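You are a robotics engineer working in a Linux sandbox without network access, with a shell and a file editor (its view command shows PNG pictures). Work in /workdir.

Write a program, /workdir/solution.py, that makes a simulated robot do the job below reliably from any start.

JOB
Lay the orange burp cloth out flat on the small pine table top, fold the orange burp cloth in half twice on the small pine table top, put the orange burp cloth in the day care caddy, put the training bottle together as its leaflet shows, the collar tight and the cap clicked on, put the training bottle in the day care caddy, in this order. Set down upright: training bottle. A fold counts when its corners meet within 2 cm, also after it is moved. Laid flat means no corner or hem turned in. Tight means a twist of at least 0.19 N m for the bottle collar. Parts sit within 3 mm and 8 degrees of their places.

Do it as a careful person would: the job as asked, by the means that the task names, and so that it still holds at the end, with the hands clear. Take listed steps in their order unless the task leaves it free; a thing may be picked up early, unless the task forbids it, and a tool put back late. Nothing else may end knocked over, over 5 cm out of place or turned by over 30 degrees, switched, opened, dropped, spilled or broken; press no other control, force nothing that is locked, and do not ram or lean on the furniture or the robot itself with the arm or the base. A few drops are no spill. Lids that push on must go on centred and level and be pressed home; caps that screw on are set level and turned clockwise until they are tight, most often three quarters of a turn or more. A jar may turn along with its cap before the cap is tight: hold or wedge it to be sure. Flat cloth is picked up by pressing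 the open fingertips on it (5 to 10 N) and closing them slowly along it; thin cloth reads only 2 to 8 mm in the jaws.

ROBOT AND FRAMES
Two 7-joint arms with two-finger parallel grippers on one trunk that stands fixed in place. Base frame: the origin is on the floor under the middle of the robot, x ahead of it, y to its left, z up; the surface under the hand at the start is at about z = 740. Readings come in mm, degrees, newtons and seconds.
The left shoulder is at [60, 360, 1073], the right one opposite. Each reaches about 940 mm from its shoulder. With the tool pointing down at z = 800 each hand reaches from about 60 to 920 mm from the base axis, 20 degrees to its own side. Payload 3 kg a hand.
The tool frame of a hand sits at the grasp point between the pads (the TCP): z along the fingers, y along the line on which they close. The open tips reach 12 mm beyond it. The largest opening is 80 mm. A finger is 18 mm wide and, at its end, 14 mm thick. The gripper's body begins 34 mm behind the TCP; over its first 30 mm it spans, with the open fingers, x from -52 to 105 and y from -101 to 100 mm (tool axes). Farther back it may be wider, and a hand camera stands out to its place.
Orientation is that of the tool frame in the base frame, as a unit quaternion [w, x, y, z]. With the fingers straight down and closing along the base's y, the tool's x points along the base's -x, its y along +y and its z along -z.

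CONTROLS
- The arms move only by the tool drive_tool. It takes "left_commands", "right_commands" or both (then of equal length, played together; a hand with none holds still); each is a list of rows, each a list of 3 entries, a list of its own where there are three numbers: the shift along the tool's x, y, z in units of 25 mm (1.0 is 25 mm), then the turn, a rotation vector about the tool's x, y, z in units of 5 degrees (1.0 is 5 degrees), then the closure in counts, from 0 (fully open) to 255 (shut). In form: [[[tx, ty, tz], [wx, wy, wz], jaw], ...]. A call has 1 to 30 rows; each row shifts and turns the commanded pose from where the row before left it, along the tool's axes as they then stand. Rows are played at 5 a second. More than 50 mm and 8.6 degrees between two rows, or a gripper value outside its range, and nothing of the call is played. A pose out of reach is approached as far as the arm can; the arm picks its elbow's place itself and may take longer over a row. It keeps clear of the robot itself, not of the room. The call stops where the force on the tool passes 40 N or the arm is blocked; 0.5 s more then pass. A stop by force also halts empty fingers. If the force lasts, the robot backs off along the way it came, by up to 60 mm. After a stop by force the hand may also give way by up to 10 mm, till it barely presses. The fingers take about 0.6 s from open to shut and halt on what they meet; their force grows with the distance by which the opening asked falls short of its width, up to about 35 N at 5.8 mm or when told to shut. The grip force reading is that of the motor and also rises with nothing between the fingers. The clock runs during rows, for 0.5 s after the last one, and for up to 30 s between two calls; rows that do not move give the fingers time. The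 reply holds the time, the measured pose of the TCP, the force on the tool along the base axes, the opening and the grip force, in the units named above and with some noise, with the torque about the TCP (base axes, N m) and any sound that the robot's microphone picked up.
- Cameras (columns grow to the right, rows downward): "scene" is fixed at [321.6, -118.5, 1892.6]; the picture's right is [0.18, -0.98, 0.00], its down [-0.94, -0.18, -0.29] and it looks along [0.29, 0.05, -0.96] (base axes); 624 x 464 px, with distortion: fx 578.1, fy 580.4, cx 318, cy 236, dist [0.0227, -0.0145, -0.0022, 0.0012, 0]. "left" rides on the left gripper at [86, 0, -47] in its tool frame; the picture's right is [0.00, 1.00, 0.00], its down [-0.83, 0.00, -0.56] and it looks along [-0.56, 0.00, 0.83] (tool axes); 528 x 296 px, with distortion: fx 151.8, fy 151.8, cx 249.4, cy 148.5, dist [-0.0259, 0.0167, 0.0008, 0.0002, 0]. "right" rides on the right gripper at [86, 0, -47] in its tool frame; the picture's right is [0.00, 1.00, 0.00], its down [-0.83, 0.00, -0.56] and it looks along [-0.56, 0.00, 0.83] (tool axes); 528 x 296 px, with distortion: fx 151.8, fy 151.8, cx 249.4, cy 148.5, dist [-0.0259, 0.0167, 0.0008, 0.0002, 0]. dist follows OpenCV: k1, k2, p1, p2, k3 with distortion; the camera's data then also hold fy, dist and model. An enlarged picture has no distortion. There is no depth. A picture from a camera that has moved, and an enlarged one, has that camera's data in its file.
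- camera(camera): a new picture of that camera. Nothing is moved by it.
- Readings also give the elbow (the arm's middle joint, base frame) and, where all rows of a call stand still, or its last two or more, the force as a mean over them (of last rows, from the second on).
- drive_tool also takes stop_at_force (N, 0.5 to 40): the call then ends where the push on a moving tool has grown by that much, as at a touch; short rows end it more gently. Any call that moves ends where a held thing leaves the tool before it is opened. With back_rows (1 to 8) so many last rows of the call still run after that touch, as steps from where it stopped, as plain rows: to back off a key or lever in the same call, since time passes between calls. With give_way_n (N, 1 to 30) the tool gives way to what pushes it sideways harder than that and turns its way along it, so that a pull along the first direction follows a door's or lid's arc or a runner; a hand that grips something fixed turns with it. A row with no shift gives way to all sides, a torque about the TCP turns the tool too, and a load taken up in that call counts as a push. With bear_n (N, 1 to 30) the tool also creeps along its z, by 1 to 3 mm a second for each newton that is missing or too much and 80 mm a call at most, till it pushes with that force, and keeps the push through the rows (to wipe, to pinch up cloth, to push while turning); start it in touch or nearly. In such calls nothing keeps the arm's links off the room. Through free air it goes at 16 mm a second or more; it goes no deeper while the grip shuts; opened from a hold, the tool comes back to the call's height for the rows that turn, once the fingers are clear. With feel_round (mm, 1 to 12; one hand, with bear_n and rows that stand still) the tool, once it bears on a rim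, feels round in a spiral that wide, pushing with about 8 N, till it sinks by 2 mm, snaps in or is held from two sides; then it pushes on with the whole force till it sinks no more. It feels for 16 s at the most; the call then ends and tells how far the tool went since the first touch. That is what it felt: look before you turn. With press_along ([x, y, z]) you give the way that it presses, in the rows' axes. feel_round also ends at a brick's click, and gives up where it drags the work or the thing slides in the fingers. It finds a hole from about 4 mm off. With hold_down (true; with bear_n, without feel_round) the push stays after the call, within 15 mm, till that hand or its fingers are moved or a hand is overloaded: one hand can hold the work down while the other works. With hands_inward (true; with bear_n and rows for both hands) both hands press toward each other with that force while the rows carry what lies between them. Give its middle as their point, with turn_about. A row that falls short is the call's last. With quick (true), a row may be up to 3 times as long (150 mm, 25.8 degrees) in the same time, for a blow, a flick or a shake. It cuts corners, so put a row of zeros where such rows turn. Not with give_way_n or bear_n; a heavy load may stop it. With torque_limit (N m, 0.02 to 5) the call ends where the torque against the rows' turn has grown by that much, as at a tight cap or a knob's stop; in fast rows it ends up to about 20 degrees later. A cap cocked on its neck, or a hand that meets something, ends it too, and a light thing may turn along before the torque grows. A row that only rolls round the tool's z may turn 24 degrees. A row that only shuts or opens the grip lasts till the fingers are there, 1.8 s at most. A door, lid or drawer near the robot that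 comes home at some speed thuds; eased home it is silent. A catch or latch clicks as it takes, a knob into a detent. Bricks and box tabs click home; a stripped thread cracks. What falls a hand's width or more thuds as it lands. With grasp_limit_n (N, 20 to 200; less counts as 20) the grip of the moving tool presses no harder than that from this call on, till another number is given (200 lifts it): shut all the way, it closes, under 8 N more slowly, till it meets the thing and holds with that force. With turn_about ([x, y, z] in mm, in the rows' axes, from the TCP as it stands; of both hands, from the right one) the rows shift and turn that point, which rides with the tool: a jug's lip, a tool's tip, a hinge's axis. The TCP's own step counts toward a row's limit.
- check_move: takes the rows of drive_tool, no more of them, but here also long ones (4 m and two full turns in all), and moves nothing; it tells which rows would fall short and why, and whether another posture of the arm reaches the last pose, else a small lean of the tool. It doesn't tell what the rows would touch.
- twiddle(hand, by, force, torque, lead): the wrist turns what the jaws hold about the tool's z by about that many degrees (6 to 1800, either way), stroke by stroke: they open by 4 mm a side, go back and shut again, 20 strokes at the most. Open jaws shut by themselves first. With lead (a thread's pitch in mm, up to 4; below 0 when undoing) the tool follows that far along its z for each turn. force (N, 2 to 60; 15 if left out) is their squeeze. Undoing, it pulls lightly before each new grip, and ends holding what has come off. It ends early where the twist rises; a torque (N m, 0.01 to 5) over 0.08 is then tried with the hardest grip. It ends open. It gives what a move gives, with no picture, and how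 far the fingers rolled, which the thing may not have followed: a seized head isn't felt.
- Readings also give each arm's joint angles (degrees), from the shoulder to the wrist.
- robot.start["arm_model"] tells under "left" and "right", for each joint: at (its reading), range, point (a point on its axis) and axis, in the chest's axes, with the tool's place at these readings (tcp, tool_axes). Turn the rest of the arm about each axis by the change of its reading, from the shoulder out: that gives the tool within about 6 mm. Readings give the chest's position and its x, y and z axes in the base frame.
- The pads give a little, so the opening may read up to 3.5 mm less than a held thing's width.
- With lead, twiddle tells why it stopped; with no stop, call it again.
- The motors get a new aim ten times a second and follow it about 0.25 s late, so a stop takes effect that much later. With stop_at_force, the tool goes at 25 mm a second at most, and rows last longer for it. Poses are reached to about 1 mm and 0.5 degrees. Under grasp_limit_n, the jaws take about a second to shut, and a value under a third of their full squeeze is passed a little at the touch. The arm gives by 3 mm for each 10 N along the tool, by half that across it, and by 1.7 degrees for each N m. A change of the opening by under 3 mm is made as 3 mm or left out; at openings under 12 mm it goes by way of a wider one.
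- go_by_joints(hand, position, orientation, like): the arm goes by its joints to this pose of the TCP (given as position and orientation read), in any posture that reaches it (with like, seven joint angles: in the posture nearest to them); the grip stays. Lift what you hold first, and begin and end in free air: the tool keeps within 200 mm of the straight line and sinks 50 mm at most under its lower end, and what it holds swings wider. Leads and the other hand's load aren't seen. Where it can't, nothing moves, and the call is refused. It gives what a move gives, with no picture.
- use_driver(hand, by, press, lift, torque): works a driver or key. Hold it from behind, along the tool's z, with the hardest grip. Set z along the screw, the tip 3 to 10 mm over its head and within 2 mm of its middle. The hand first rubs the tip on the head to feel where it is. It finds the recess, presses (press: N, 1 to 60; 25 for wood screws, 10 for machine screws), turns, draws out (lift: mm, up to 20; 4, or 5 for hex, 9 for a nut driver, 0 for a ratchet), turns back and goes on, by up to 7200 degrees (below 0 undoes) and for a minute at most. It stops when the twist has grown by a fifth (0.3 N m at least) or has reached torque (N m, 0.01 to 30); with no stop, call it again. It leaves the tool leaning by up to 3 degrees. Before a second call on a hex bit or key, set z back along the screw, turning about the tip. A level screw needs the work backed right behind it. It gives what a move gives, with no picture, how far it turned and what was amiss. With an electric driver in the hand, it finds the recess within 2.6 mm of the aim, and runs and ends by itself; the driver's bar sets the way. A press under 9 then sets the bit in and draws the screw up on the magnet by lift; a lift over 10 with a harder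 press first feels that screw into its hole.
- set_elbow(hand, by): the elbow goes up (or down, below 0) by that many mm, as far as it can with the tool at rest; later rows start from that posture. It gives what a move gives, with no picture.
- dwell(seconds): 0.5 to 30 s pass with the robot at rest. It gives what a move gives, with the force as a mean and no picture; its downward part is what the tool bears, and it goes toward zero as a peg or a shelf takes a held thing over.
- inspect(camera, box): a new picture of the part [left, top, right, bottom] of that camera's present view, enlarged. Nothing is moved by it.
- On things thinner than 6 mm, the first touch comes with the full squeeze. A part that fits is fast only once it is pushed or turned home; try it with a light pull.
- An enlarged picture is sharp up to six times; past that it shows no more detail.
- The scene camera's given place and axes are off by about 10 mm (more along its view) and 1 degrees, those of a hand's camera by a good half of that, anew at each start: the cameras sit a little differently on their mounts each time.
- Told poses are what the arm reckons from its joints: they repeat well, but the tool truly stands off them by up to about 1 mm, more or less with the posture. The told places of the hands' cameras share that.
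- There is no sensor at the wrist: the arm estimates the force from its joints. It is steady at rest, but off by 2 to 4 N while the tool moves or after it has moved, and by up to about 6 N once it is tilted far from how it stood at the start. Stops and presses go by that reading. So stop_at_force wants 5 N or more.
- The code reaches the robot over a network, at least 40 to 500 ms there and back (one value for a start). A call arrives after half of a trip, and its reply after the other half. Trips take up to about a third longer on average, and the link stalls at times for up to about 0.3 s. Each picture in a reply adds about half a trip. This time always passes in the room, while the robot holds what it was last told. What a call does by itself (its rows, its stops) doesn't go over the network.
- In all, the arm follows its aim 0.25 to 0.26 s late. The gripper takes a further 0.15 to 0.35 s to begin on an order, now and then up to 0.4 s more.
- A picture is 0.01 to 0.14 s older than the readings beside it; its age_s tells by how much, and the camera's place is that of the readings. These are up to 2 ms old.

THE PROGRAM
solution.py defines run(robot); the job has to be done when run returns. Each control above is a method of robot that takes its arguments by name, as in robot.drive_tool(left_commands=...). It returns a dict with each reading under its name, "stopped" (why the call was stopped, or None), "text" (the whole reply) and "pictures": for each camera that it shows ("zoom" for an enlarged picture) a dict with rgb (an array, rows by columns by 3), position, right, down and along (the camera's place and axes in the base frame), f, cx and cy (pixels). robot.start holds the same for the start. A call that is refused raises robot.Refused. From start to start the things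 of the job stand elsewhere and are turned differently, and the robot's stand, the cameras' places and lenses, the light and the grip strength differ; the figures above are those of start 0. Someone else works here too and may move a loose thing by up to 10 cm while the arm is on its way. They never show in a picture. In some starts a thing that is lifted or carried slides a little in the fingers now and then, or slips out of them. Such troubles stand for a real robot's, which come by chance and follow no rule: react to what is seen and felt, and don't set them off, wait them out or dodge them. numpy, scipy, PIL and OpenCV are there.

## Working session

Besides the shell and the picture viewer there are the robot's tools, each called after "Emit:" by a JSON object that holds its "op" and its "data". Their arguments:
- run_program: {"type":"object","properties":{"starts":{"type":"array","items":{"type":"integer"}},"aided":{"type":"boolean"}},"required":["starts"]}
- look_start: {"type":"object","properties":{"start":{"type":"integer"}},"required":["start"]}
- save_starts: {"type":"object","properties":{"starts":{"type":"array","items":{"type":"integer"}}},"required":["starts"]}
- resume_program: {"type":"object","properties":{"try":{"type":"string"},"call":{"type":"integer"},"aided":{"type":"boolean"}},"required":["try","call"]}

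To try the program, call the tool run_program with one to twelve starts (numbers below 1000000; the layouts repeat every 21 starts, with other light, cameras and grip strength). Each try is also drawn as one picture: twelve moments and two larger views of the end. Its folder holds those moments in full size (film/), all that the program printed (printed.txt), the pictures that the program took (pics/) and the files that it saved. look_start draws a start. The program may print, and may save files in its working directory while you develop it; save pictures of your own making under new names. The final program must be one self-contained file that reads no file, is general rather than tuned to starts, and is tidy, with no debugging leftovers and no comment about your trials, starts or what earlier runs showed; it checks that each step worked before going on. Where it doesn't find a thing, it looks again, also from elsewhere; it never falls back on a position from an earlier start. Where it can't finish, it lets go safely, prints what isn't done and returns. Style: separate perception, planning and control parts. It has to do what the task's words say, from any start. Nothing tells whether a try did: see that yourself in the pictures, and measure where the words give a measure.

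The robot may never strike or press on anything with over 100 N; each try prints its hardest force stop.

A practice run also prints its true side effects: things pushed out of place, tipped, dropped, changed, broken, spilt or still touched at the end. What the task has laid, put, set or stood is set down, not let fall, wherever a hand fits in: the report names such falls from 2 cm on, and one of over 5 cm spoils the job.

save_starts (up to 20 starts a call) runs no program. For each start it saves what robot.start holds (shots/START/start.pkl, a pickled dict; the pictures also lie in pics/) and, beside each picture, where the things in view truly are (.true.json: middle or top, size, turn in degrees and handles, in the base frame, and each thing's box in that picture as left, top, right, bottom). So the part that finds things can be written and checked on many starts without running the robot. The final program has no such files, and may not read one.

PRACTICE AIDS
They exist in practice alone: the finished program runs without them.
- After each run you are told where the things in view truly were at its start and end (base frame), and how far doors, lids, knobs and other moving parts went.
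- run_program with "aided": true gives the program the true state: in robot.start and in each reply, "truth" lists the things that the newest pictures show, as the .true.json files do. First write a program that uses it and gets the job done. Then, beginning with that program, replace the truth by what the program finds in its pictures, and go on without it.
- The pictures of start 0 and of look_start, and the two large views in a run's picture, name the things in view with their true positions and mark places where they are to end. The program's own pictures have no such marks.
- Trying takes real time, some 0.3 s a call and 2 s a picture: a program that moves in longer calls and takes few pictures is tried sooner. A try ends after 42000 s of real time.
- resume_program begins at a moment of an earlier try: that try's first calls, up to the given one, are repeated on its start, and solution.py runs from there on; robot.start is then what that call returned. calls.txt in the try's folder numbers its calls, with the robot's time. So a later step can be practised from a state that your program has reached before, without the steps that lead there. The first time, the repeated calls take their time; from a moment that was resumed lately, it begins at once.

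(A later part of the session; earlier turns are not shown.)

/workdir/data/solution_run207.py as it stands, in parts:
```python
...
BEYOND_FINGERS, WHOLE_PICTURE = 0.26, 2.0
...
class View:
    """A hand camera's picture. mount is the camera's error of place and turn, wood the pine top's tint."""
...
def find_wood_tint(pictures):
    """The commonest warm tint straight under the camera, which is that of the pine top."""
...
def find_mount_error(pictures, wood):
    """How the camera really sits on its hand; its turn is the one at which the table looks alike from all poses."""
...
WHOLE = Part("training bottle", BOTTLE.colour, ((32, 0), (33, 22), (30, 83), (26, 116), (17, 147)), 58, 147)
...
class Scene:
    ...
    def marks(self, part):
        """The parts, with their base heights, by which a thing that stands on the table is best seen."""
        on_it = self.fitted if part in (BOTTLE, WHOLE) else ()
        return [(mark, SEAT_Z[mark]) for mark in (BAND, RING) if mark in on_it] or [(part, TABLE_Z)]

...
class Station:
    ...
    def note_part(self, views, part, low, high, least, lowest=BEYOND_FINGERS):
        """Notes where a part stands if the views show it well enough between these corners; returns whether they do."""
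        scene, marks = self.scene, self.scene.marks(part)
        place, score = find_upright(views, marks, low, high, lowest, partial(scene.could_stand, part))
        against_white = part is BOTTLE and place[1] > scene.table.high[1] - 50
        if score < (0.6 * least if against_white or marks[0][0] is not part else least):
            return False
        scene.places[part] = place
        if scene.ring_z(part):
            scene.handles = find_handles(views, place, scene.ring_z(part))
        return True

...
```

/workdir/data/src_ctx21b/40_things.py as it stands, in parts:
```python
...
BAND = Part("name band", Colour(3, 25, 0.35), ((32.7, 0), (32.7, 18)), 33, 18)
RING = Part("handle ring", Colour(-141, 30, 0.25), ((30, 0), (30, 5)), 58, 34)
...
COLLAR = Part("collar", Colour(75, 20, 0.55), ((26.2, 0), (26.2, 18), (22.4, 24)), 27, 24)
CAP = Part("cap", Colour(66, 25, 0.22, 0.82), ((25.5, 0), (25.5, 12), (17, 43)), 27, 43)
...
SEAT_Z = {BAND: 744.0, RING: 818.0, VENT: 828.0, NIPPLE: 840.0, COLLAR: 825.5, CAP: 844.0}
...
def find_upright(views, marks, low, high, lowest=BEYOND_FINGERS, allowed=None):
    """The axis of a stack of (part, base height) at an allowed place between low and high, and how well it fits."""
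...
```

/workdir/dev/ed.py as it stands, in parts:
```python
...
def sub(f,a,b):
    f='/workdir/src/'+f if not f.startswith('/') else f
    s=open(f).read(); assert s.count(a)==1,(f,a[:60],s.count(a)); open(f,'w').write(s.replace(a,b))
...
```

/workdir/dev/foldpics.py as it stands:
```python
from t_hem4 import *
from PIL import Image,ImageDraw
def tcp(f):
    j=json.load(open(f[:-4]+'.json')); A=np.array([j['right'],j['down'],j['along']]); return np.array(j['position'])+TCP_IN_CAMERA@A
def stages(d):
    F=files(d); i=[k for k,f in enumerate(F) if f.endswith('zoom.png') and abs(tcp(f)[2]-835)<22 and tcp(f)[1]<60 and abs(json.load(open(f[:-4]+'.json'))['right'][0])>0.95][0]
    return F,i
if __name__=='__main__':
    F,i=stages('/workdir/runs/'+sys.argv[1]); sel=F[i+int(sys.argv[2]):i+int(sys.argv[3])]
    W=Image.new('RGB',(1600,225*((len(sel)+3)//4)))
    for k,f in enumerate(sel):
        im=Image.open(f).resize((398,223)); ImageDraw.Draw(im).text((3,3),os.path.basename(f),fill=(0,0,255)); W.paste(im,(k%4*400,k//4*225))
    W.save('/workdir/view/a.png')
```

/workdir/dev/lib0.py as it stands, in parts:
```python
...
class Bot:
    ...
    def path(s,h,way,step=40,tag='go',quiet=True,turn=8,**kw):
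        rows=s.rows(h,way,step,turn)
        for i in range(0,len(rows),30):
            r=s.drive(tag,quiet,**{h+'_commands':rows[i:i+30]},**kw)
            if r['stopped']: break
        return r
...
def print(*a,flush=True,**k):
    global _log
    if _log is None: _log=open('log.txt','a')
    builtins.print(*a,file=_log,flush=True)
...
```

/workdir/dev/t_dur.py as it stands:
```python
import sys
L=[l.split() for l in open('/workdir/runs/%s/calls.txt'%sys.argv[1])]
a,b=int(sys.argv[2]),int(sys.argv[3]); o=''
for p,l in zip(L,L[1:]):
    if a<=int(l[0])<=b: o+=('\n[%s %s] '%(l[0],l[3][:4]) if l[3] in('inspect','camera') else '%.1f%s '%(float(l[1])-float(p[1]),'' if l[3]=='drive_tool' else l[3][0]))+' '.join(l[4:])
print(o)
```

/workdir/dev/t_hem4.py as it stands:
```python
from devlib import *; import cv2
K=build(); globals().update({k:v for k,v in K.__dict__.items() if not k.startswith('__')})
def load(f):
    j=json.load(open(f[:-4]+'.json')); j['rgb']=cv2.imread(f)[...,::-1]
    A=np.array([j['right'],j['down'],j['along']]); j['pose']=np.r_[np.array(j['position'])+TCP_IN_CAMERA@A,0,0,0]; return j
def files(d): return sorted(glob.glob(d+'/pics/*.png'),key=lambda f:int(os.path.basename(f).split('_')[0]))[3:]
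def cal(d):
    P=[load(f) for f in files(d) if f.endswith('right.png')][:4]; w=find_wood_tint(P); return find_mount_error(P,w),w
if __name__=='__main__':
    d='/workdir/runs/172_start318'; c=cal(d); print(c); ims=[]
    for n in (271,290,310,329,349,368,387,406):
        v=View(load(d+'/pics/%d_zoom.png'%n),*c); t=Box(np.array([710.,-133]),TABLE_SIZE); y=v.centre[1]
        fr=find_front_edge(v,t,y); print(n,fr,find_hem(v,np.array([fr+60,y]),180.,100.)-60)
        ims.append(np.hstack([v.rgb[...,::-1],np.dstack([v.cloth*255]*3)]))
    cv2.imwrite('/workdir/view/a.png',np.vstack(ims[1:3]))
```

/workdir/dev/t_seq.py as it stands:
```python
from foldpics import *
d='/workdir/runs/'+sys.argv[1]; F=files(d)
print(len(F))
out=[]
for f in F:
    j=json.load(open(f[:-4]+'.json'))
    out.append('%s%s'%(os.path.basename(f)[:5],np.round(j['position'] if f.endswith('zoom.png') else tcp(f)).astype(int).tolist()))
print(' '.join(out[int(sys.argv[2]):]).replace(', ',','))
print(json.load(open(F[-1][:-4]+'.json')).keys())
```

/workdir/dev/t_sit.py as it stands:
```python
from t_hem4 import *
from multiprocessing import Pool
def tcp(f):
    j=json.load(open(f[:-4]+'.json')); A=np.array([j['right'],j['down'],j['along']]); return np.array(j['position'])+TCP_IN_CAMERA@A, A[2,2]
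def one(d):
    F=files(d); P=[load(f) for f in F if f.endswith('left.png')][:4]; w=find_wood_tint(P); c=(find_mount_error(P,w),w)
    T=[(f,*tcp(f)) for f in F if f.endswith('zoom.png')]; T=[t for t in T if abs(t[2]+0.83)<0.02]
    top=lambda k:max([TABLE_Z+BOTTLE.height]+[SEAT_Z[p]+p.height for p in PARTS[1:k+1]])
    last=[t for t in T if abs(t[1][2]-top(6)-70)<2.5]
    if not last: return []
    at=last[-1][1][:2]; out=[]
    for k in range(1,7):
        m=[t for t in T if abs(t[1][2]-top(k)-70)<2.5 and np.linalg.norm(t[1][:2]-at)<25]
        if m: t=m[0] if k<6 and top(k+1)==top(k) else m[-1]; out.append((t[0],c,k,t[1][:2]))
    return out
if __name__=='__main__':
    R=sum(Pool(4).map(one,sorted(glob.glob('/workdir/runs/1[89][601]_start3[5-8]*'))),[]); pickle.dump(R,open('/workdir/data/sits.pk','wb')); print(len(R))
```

```bash
cd /workdir/dev; cmp ../solution.py ../data/solution_run207.py && echo same; python t_seq.py 207_start417 80; python t_dur.py 207_start417 590 700
```

```text
same
96
743_z[520,-396,1040] 747_z[401,-35,1022] 763_z[266,-396,1032] 766_r[542,-379,1054] 770_z[520,-397,1040] 773_z[272,-422,1023] 779_z[347,-398,1140] 787_z[342,-404,1071] 790_z[483,-405,1071] 794_z[322,-315,1071] 802_z[422,216,1140] 805_z[590,217,1140] 809_z[372,366,1140] 812_z[652,346,1140] 819_z[400,-64,1140] 824_z[551,-64,1140]
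dict_keys(['position', 'right', 'down', 'along', 'f', 'cx', 'cy', 'age_s'])
1.6 1.2 5.6 1.0 1.6 1.0 0.9 0.9 6.4 0.8 
[600 insp] 1.4 1.6 1.2 1.8 1.6 6.2 1.2 1.6 0.9 1.0 1.1 4.2 0.8 
[614 insp] 1.5 1.6 1.1 1.9 1.6 2.1 1.2 1.5 0.9 1.0 1.0 1.4 0.7 
[628 insp] 1.4 1.7 1.2 1.8 1.6 6.2 1.1 1.6 1.0 1.0 0.9 4.4 0.8 
[642 insp] 2.6 0.8 
[645 insp] 2.6 1.3 
[648 insp] 1.4 1.9 2.4 1.0 5.2 1.2 2.8 2.2 0.7 
[658 insp] 1.2 2.2 1.4 1.2 1.0 1.1 3.1 0.8 1.5 1.6 1.6 1.6 0.9 1.0 0.8 2.8 1.4 1.8g 0.9 3.4 0.7 
[680 came] 1.3 3.8 0.7 
[684 insp] 3.4 1.3g 0.7 
[688 insp] 1.3 2.1 2.4 1.0 4.0 0.8 1.8 1.2g 3.6 3.6 2.1 1.1 
```

```bash
cd /workdir/dev; cat > t_end.py <<'E'
from t_hem4 import *
from t_sit import tcp
from multiprocessing import Pool
def one(d):
    F=files(d); P=[load(f) for f in F if f.endswith('right.png')][:4]; w=find_wood_tint(P); c=(find_mount_error(P,w),w)
    f=d+'/pics/763_zoom.png' if d.endswith('417') else F[-1]
    if d.endswith('407'): return ''
    v=View(load(f),*c); at=tcp(f)[0][:2]; o=d[-3:]
    for m in([BAND,RING],[RING],[BAND],[COLLAR],[CAP],[RING,COLLAR]):
        for dz in(0,):
            p,s=find_upright([v],[(k,SEAT_Z[k]+dz) for k in m],at-20,at+21,WHOLE_PICTURE); o+=' %.2f/%.0f'%(s,np.linalg.norm(p-at))
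    p,s=find_upright([v],[(k,SEAT_Z[k]+4) for k in (BAND,RING)],at-20,at+21,WHOLE_PICTURE); o+=' +4:%.2f'%s
    return o
if __name__=='__main__':
    print('    band+ring ring band collar cap ring+collar')
    print('\n'.join(Pool(4).map(one,sorted(glob.glob('/workdir/runs/207_*')+glob.glob('/workdir/runs/194_*')))))
E
python t_end.py; python - <<'E'
from PIL import Image
d='/workdir/runs/207_start417/pics/'
W=Image.new('RGB',(1500,290))
for k,n in enumerate((763,773,787)):
    im=Image.open(d+'%d_zoom.png'%n); im.thumbnail((497,400)); W.paste(im,(k*500,0))
W.save('/workdir/view/a.png')
E
grep -n "def find_upright" -A32 ../src/40_things.py; grep -n "def could_stand" -A12 ../src/50_planning.py
```

```text
    band+ring ring band collar cap ring+collar
388 0.20/1 0.28/1 0.16/2 0.23/2 0.51/2 0.23/1 +4:0.20
389 0.26/2 0.33/2 0.22/2 0.23/4 0.47/4 0.24/2 +4:0.26
390 0.23/1 0.32/1 0.19/3 0.27/2 0.41/2 0.29/1 +4:0.24
391 0.27/1 0.36/1 0.25/2 0.21/4 0.46/3 0.28/1 +4:0.28
392 0.28/3 0.32/3 0.25/4 0.31/2 0.43/4 0.31/3 +4:0.29
393 0.27/1 0.33/1 0.24/2 0.28/0 0.42/1 0.31/0 +4:0.27
394 0.25/2 0.33/2 0.25/4 0.22/2 0.51/3 0.27/2 +4:0.25
395 0.24/3 0.34/2 0.24/5 0.31/3 0.45/3 0.33/2 +4:0.24
396 0.24/2 0.33/2 0.22/4 0.21/3 0.52/4 0.25/2 +4:0.24
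397 0.25/1 0.34/1 0.23/3 0.31/1 0.47/2 0.32/1 +4:0.25
398 0.24/2 0.35/2 0.19/4 0.29/2 0.45/4 0.32/2 +4:0.24
399 0.20/3 0.29/3 0.15/4 0.29/2 0.42/4 0.29/2 +4:0.21
412 0.26/2 0.35/1 0.24/3 0.22/2 0.46/4 0.27/2 +4:0.27
413 0.27/0 0.35/1 0.24/2 0.29/1 0.44/2 0.32/0 +4:0.28
414 0.31/2 0.35/2 0.32/3 0.34/2 0.54/2 0.34/2 +4:0.31
415 0.28/3 0.33/3 0.22/3 0.31/3 0.47/3 0.32/3 +4:0.29
416 0.24/1 0.32/1 0.19/2 0.24/3 0.50/3 0.26/2 +4:0.24
417 0.17/3 0.21/3 0.14/3 0.25/3 0.43/4 0.22/3 +4:0.17
418 0.20/2 0.29/2 0.13/3 0.28/2 0.40/4 0.28/2 +4:0.20
419 0.30/2 0.37/2 0.28/3 0.26/3 0.58/2 0.31/2 +4:0.30
420 0.26/1 0.33/1 0.21/2 0.24/2 0.45/3 0.27/1 +4:0.27
421 0.26/1 0.32/1 0.21/2 0.27/2 0.42/4 0.29/1 +4:0.27
422 0.28/1 0.34/2 0.24/1 0.29/1 0.44/2 0.31/1 +4:0.29
423 0.23/1 0.34/1 0.20/4 0.26/2 0.45/4 0.30/1 +4:0.24
176:def find_upright(views, marks, low, high, lowest=BEYOND_FINGERS, allowed=None):
177-    """The axis of a stack of (part, base height) at an allowed place between low and high, and how well it fits."""
178-    layers = [(view, view.likeness(part.colour), part, z) for view in views for part, z in marks]
179-    grid = Grid(low, high, 4.0)
180-    for margin in (4.0, 1.5):
181-        middle = grid.xy.mean((0, 1))
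182-        scores = [outline_match(view, blurred(view, image, middle, z, 0.6 * margin), part, grid.xy, z, margin, lowest)
183-                  for view, image, part, z in layers]
184-        scores = mean_of_seen(np.array(scores), (len(layers) + 1) // 2, axis=0)
185-        place, score = grid.best(np.where(allowed(grid.xy), scores, np.nan) if allowed else scores)
186-        grid = Grid.around(place, 5.0, 0.25)
187-    return place, np.nan_to_num(score)
188-
189-
190-def find_handles(views, place, base_z=TABLE_Z):
191-    """The direction of the ring's handles, as a bearing."""
192-    angles, scores = np.arange(0.0, 180.0, 2.0), []
193-    for view in views:
194-        image = blurred(view, view.likeness(RING.colour), place, base_z, 1.5)
195-        scores += [view.sample(image, place + radius * heading(angles).T, base_z + height)
196-                   for radius, height in ((36, 4), (-36, 4), (42, 6), (-42, 6))]
197-    return angles[np.nan_to_num(scores).sum(0).argmax()]
198-
199-
200-@dataclass
201-class Lie:
202-    """How a part rests: the middle of its foot, and the tilt of its axis from upright toward a bearing."""
203-    foot: np.ndarray
204-    tilt: float
205-    toward: float
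206-
207-    @classmethod
208-    def resting(cls, part, middle, tilt, toward, base_z=TABLE_Z):
160:    def could_stand(self, part, xy):
161-        """Rules out places where something white would be taken for the bottle, or the collar for the cap."""
162-        free = (self.leaflet.distance(xy) > 10) & (self.table.distance(xy) < 5)
163-        if part is CAP and COLLAR in self.places:
164-            free &= np.linalg.norm(xy - self.places[COLLAR], axis=-1) > 40
165-        return free
166-
167-    def obstacles(self, without=()):
168-        """Points on everything that a hand could run into."""
169-        line = np.linspace(-1, 1, 23)
170-        rim = np.concatenate([self.caddy.point(a, b) for a, b in ((line, 1), (line, -1), (1, line), (-1, line))])
171-        layers = [(rim, CADDY_RIM_Z), (rim, TABLE_Z + 30)]
172-        layers += [(self.leaflet.point(depth, line), TABLE_Z + LEAFLET_HEIGHT * (1 - abs(depth)))
```

View /workdir/view/a.png

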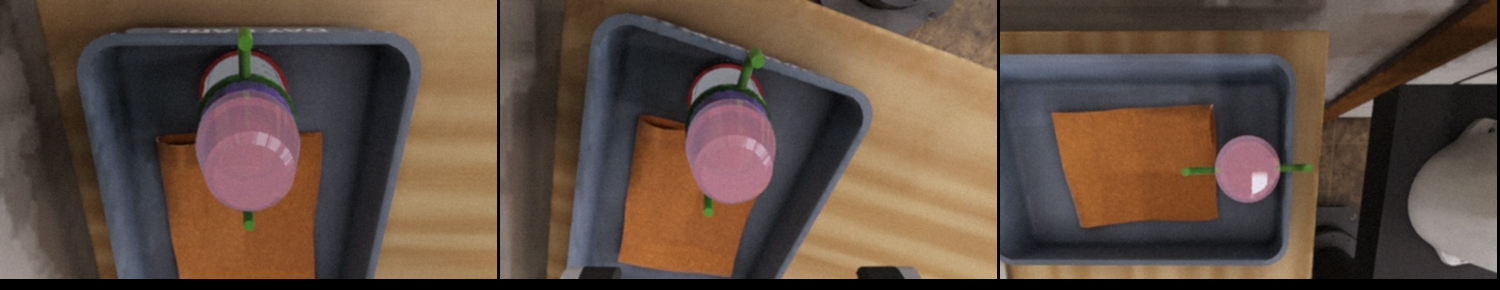

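```bash
cd /workdir/dev; cat > t_end2.py <<'E'
from t_hem4 import *
from t_sit import tcp
from multiprocessing import Pool
M=lambda ps:[(k,SEAT_Z[k]) for k in ps]
def cal(d):
    P=[load(f) for f in files(d) if f.endswith('right.png')][:4]; w=find_wood_tint(P); return find_mount_error(P,w),w
def one(d):
    F=files(d); c=cal(d)
    if 'The job is done' not in open(d+'/printed.txt').read() and not d.endswith('417'): return None
    fs=[d+'/pics/%d_zoom.png'%n for n in(747,763)] if d.endswith('417') else F[-2:]
    o=[int(d[-3:])]
    for f in fs:
        v=View(load(f),*c); at=tcp(f)[0][:2]
        a,s=find_upright([v],M((BAND,RING)),at-20,at+21,WHOLE_PICTURE); b,t=find_upright([v],M((BAND,RING,CAP)),at-20,at+21,WHOLE_PICTURE)
        far=max(find_upright([v],M((BAND,RING,CAP)),at+q-20,at+q+21,WHOLE_PICTURE)[1] for q in np.array([(50,0),(-50,0),(0,50),(0,-50)]))
        o+=[s,t,np.linalg.norm(a-b),far]
    return o
if __name__=='__main__':
    A=np.array([o for o in Pool(4).map(one,sorted(sum((glob.glob('/workdir/runs/%d_*'%r) for r in(190,191,194,199,207)),[]))) if o])
    np.set_printoptions(precision=2,suppress=True); print(len(A),'bench: old new shift elsewhere | caddy: same')
    for n,q in(('min',0),('5%',5),('med',50),('max',100)): print(n,np.percentile(A[:,1:],q,axis=0))
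    d='/workdir/runs/207_start417'; c=cal(d); V=[View(load(d+'/pics/%d_zoom.png'%n),*c) for n in(787,790,794)]; at=np.array([342.,-404])
    for m in((BAND,RING),(BAND,RING,CAP)): print(find_upright(V,M(m),at-60,at+61))
E
python t_end2.py; grep -l "find_lie.*training bottle (.*cap" ../runs/*/steps.log | tail
```

```text
57 bench: old new shift elsewhere | caddy: same
min [0.25 0.29 0.   0.03 0.17 0.21 0.   0.04]
5% [0.27 0.3  0.   0.04 0.2  0.25 0.25 0.04]
med [0.32 0.35 0.25 0.05 0.25 0.29 0.56 0.04]
max [0.41 0.39 0.75 0.07 0.31 0.39 1.12 0.06]
(array([ 341.75, -395.5 ]), np.float64(0.08075405895296071))
(array([ 342.75, -396.25]), np.float64(0.16782866335577432))
../runs/128_start226/steps.log
../runs/129_start226/steps.log
../runs/131_start252/steps.log
```

```bash
cd /workdir/dev; for r in 128_start226 129_start226 131_start252; do echo $r; grep -B1 "find_lie.*training bottle (.*cap" ../runs/$r/steps.log | cut -c1-230; ls ../runs/$r/pics | tr '\n' ' ' | cut -c1-400; echo; done
```

```text
128_start226
35 find_upright (. . .) ((name band 744.00) (handle ring 818.00)) [514.5  12.6] [635.5 133.6] -> ([594.8 106.1] 0.06) (err [ 1.8 -7.9] tz 726.00 tilt 92)
35 find_lie (. . .) training bottle ((bottle 740.00) (cap 844.00)) [574.5  72.6] -> (Lie[602.5 127.2 777. ] t95 b245 0.19) (mid [571.6  60.8 770.6] true {'centre': [580.0, 83.0, 770.0], 'tilt': 94})
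--
44 find_upright (. . .) ((name band 744.00) (handle ring 818.00)) [486.5 332.6] [607.5 453.6] -> ([486.5 457.1] 0.00) (err [-106.5  343.1] tz 726.00 tilt 92)
44 find_lie (. . .) training bottle ((bottle 740.00) (cap 844.00)) [546.5 392.6] -> (Lie[667.9 481.7 875.8] t150 b235 0.58) (mid [646.8 451.6 812.1] true {'centre': [580.0, 83.0, 770.0], 'tilt': 94})
--
83 find_upright (. . .) ((name band 744.00) (handle ring 818.00)) [514.5  12.6] [635.5 133.6] -> ([594.5 106.4] 0.05) (err [ 1.5 -7.6] tz 726.00 tilt 92)
83 find_lie (. . .) training bottle ((bottle 740.00) (cap 844.00)) [574.5  72.6] -> (Lie[602.5 127.2 777. ] t95 b245 0.20) (mid [571.6  60.8 770.6] true {'centre': [580.0, 83.0, 770.0], 'tilt': 94})
--
92 find_upright (. . .) ((name band 744.00) (handle ring 818.00)) [482.5 332.6] [603.5 453.6] -> ([485.5 455.9] 0.00) (err [-107.5  341.9] tz 726.00 tilt 92)
92 find_lie (. . .) training bottle ((bottle 740.00) (cap 844.00)) [542.5 392.6] -> (Lie[666.8 481.7 875.8] t150 b235 0.58) (mid [645.8 451.6 812.1] true {'centre': [580.0, 83.0, 770.0], 'tilt': 94})

129_start226
35 find_upright (. . .) ((name band 744.00) (handle ring 818.00)) [462.5  56.6] [583.5 177.6] -> ([548.5 149.4] 0.06) (err [ 3.5 -1.6] tz 727.00 tilt 76)
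35 find_lie (. . .) training bottle ((bottle between band and ring 740.00) (cap 844.00)) [522.5 116.6] -> (Lie[555.8 173.4 771.5] t80 b240 0.42) (mid [519.6 110.7 784.3] true {'centre': [531.0, 129.0, 781.0], 'tilt': 75})
--
67 find_upright (. . .) ((name band 744.00) (handle ring 818.00)) [474.5  64.6] [595.5 185.6] -> ([543.3 138.1] 0.21) (err [ 1.3 -0.9] tz 745.00 tilt 0)
67 find_lie (. . .) training bottle ((bottle between band and ring 740.00) (cap 844.00)) [534.5 124.6] -> (Lie[543.4 139.4 740. ] t0 b0 0.06) (mid [543.4 139.4 813.5] true {'centre': [542.0, 138.0, 789.0], 'tilt': 0})
559_zoom.json 559_zoom.png 564_zoom.json 564_zoom.png 582_zoom.json 582_zoom.png 585_zoom.json 585_zoom.png 590_zoom.json 590_zoom.png 593_zoom.json 593_zoom.png 596_zoom.json 596_zoom.png 616_zoom.json 616_zoom.png 619_zoom.json 619_zoom.png 623_zoom.json 623_zoom.png 626_zoom.json 626_zoom.png 629_zoom.json 629_zoom.png 635_right.json 635_right.png 639_zoom.json 639_zoom.png 643_zoom.json 643_zo

131_start252
540 find_upright (. . .) ((name band 744.00) (handle ring 818.00)) [290.3  44.5] [411.3 165.5] -> ([354.8  62.5] 0.00) (err [-84.2 381.5] tz 745.00 tilt 0)
540 find_lie (. . .) training bottle ((bottle between band and ring 740.00) (cap 844.00)) [350.3 104.5] -> (Lie[277.6 -55.9 773. ] t90 b315 0.00) (mid [ 329.6 -107.9  773. ] true {'centre': [440.0, -320.0, 789.0], 'tilt': 0})
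--
549 find_upright (. . .) ((name band 744.00) (handle ring 818.00)) [486.3 332.5] [607.3 453.5] -> ([481.3 327.5] 0.00) (err [ 42.3 646.5] tz 745.00 tilt 0)
549 find_lie (. . .) training bottle ((bottle between band and ring 740.00) (cap 844.00)) [546.3 392.5] -> (Lie[600.7 251.1 773. ] t90 b255 0.00) (mid [581.7 180.1 773. ] true {'centre': [440.0, -320.0, 789.0], 'tilt': 0})
--
565 find_upright (. . .) ((name band 744.00) (handle ring 818.00)) [290.3 116.5] [411.3 237.5] -> ([368.3 225.7] 0.00) (err [-70.7 544.7] tz 745.00 tilt 0)
565 find_lie (. . .) training bottle ((bottle between band and ring 740.00) (cap 844.00)) [350.3 176.5] -> (Lie[316.   16.1 773. ] t90 b315 0.00) (mid [368.  -35.9 773. ] true {'centre': [440.0, -320.0, 789.0], 'tilt': 0})
--
574 find_upright (. . .) ((name band 744.00) (handle ring 818.00)) [290.3 228.5] [411.3 349.5] -> ([345.5 240.7] 0.00) (err [-93.5 559.7] tz 745.00 tilt 0)
574 find_lie (. . .) training bottle ((bottle between band and ring 740.00) (cap 844.00)) [350.3 288.5] -> (Lie[525.6 150.  773. ] t90 b255 0.00) (mid [506.6  79.  773. ] true {'centre': [440.0, -320.0, 789.0], 'tilt': 0})
--
604 find_upright (. . .) ((name band 744.00) (handle ring 818.00)) [ 290.3 -311.5] [ 411.3 -190.5] -> ([ 387.3 -306.5] 0.05) (err [-51.7  12.5] tz 745.00 tilt 0)
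604 find_lie (. . .) training bottle ((bottle between band and ring 740.00) (cap 844.00)) [ 350.3 -251.5] -> (Lie[ 417.2 -318.2  745.5] t10 b-5 0.14) (mid [ 429.9 -319.4  817.9] true {'centre': [440.0, -320.0, 789.0], 'tilt': 0})
--
616 find_upright (. . .) ((name band 744.00) (handle ring 818.00)) [ 902.3 -323.5] [1023.3 -202.5] -> ([ 984.8 -246.5] 0.00) (err [545.8  72.5] tz 745.00 tilt 0)
616 find_lie (. . .) training bottle ((bottle between band and ring 740.00) (cap 844.00)) [ 962.3 -263.5] -> (Lie[1071.5 -139.1  795.1] t105 b120 0.02) (mid [1036.   -77.7  776.1] true {'centre': [440.0, -320.0, 789.0], 'tilt': 0}
000_left.json 000_left.png 000_right.json 000_right.png 000_scene.json 000_scene.png 003_left.json 003_left.png 004_right.json 004_right.png 007_left.json 007_left.png 008_right.json 008_right.png 010_left.json 010_left.png 011_right.json 011_right.png 014_left.json 014_left.png 015_right.json 015_right.png 019_right.json 019_right.png 028_right.json 028_right.png 035_zoom.json 035_zoom.png 039_zo
ls: cannot access '../runs/128_start226/pics': No such file or directory
```

```bash
cd /workdir/dev; cat > t_end3.py <<'E'
from t_hem4 import *
from t_sit import tcp
M=lambda ps:[(k,SEAT_Z[k]) for k in ps]
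S=sorted(glob.glob('/workdir/runs/*_start226/state_*.pk')); C=pickle.load(open(S[-1],'rb'))['cal']
d='/workdir/runs/129_start226/pics/%d_zoom.png'
for name,ns,at,h in(('fallen',(590,593,596),(522.5,116.6),60),('upright',(623,626,629),(534.5,124.6),60),('fallen',(590,),(522.5,116.6),60),('fallen',(593,),(522.5,116.6),60),('fallen',(596,),(522.5,116.6),60)):
    V=[View(load(d%n),*C['left']) for n in ns]; at=np.array(at)
    print(name,ns,[round(float(find_upright(V,M(m),at-h,at+h+1)[1]),2) for m in((BAND,RING),(BAND,RING,CAP))])
E
python t_end3.py
```

```text
Traceback (most recent call last):
  File "/workdir/dev/t_end3.py", line 7, in <module>
    V=[View(load(d%n),*C['left']) for n in ns]; at=np.array(at)
       ~~~~^^^^^^^^^^^^^^^^^^^^^^
TypeError: View.__init__() takes from 2 to 4 positional arguments but 5 were given
```

```bash
cd /workdir/dev; python - <<'E'
s=open('t_end3.py').read()
s=s.replace("S=sorted(glob.glob('/workdir/runs/*_start226/state_*.pk')); C=pickle.load(open(S[-1],'rb'))['cal']","""D=[os.path.dirname(os.path.dirname(f)) for f in sorted(glob.glob('/workdir/runs/*_start226/pics/003_left.png'))]; print(D)
if D:
    P=[load(f) for f in files(D[-1]) if f.endswith('left.png')][:4]; w=find_wood_tint(P); C={'left':(find_mount_error(P,w),w)}
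else:
    c=pickle.load(open(sorted(glob.glob('/workdir/runs/*_start226/state_*.pk'))[-1],'rb'))['cal']['left']; print(c); C={'left':c[:2]}""")
open('t_end3.py','w').write(s)
E
python t_end3.py 2>&1 | cut -c1-300
```

```text
[]
(array([ 5.4,  2.1,  9.2,  0.4,  0.3, -0.5]), array([ 0.1, -0.3], dtype=float32), {'position': array([ 469.5,  208.3, 1128.8]), 'right': array([ 0.,  1., -0.]), 'down': array([ 1. , -0. ,  0.2]), 'along': array([ 0.2, -0. , -1. ]), 'f': 151.8, 'cx': 249.4, 'cy': 148.5, 'fy': 151.8, 'dist': array([-0
        [ 66,  40,  18],
        [ 67,  39,  17],
        ...,
        [143, 120, 102],
        [142, 120, 104],
        [140, 118, 102]],

       [[ 63,  37,  18],
        [ 65,  38,  17],
        [ 65,  40,  17],
        ...,
        [143, 121, 103],
        [145, 122, 108],
        [143, 121, 105]],

       [[ 61,  34,  16],
        [ 61,  35,  16],
        [ 61,  35,  14],
        ...,
        [144, 124, 105],
        [144, 123, 107],
        [145, 122, 106]],

       ...,

       [[130, 119, 107],
        [131, 117, 105],
        [132, 119, 107],
        ...,
        [205, 186, 156],
        [208, 188, 159],
        [205, 185, 156]],

       [[132, 122, 108],
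        [134, 120, 107],
        [135, 121, 110],
        ...,
        [205, 186, 156],
        [206, 187, 158],
        [205, 185, 156]],

       [[138, 126, 111],
        [138, 125, 111],
        [138, 126, 112],
        ...,
        [207, 187, 157],
        [204, 185, 154],
        [206, 187, 154]]], shape=(296, 528, 3), dtype=uint8), 'pose': array([ 531.8,  209.9, 1053.7,   -0.1,   22. ,   -0. ])})
fallen (590, 593, 596) [0.07, 0.05]
upright (623, 626, 629) [0.21, 0.28]
fallen (590,) [0.08, 0.09]
fallen (593,) [0.09, 0.08]
fallen (596,) [0.11, 0.11]
```

```bash
cd /workdir/dev; cat > e_tmp.py <<'E'
from ed import *
sub('50_planning.py',"for mark in (BAND, RING) if mark in on_it]","for mark in (BAND, RING, CAP) if mark in on_it]")
sub('60_station.py',"""        if score < (0.6 * least if against_white or marks[0][0] is not part else least):
""","""        visibility = 0.5 if part is WHOLE else 0.6 if against_white or marks[0][0] is not part else 1.0
        if score < visibility * least:
""")
E
python e_tmp.py; cd ..; grep -n "\.marks(" src/*.py; dev/use.sh final; awk 'length>120' src/*.py; python -c "import solution"; rm -rf __pycache__; diff data/solution_run207.py solution.py; cp solution.py data/solution_run208.py; rm -rf data/src_ctx21c; cp -r src data/src_ctx21c; grep -n "^import\|^from\|print(" solution.py; grep -n -i "#" solution.py | grep -v "# ---\|# ===" | head -30
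```

```text
src/50_planning.py:149:        return dict(self.marks(part)).get(RING)
src/60_station.py:153:        scene, marks = self.scene, self.scene.marks(part)
965c965
<         return [(mark, SEAT_Z[mark]) for mark in (BAND, RING) if mark in on_it] or [(part, TABLE_Z)]
---
>         return [(mark, SEAT_Z[mark]) for mark in (BAND, RING, CAP) if mark in on_it] or [(part, TABLE_Z)]
1436c1436,1437
<         if score < (0.6 * least if against_white or marks[0][0] is not part else least):
---
>         visibility = 0.5 if part is WHOLE else 0.6 if against_white or marks[0][0] is not part else 1.0
>         if score < visibility * least:
7:from contextlib import suppress
8:from dataclasses import dataclass, replace
9:from functools import cached_property, partial
10:from itertools import combinations, islice, product, takewhile
12:import cv2
13:import numpy as np
14:from scipy import ndimage, optimize
15:from scipy.spatial.transform import Rotation
2190:        print(f"Stopped: {trouble}.")
2192:    print("Not done: " + "; ".join(left) + "." if left else "The job is done.")
39:# Geometry
124:# Control
230:# Perception: cameras and colours
463:# Perception: the things of the job
824:# Planning
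1284:# The job: looking around and moving about
1479:# The job: the cloth
1740:# The job: the bottle
2165:# The job
```

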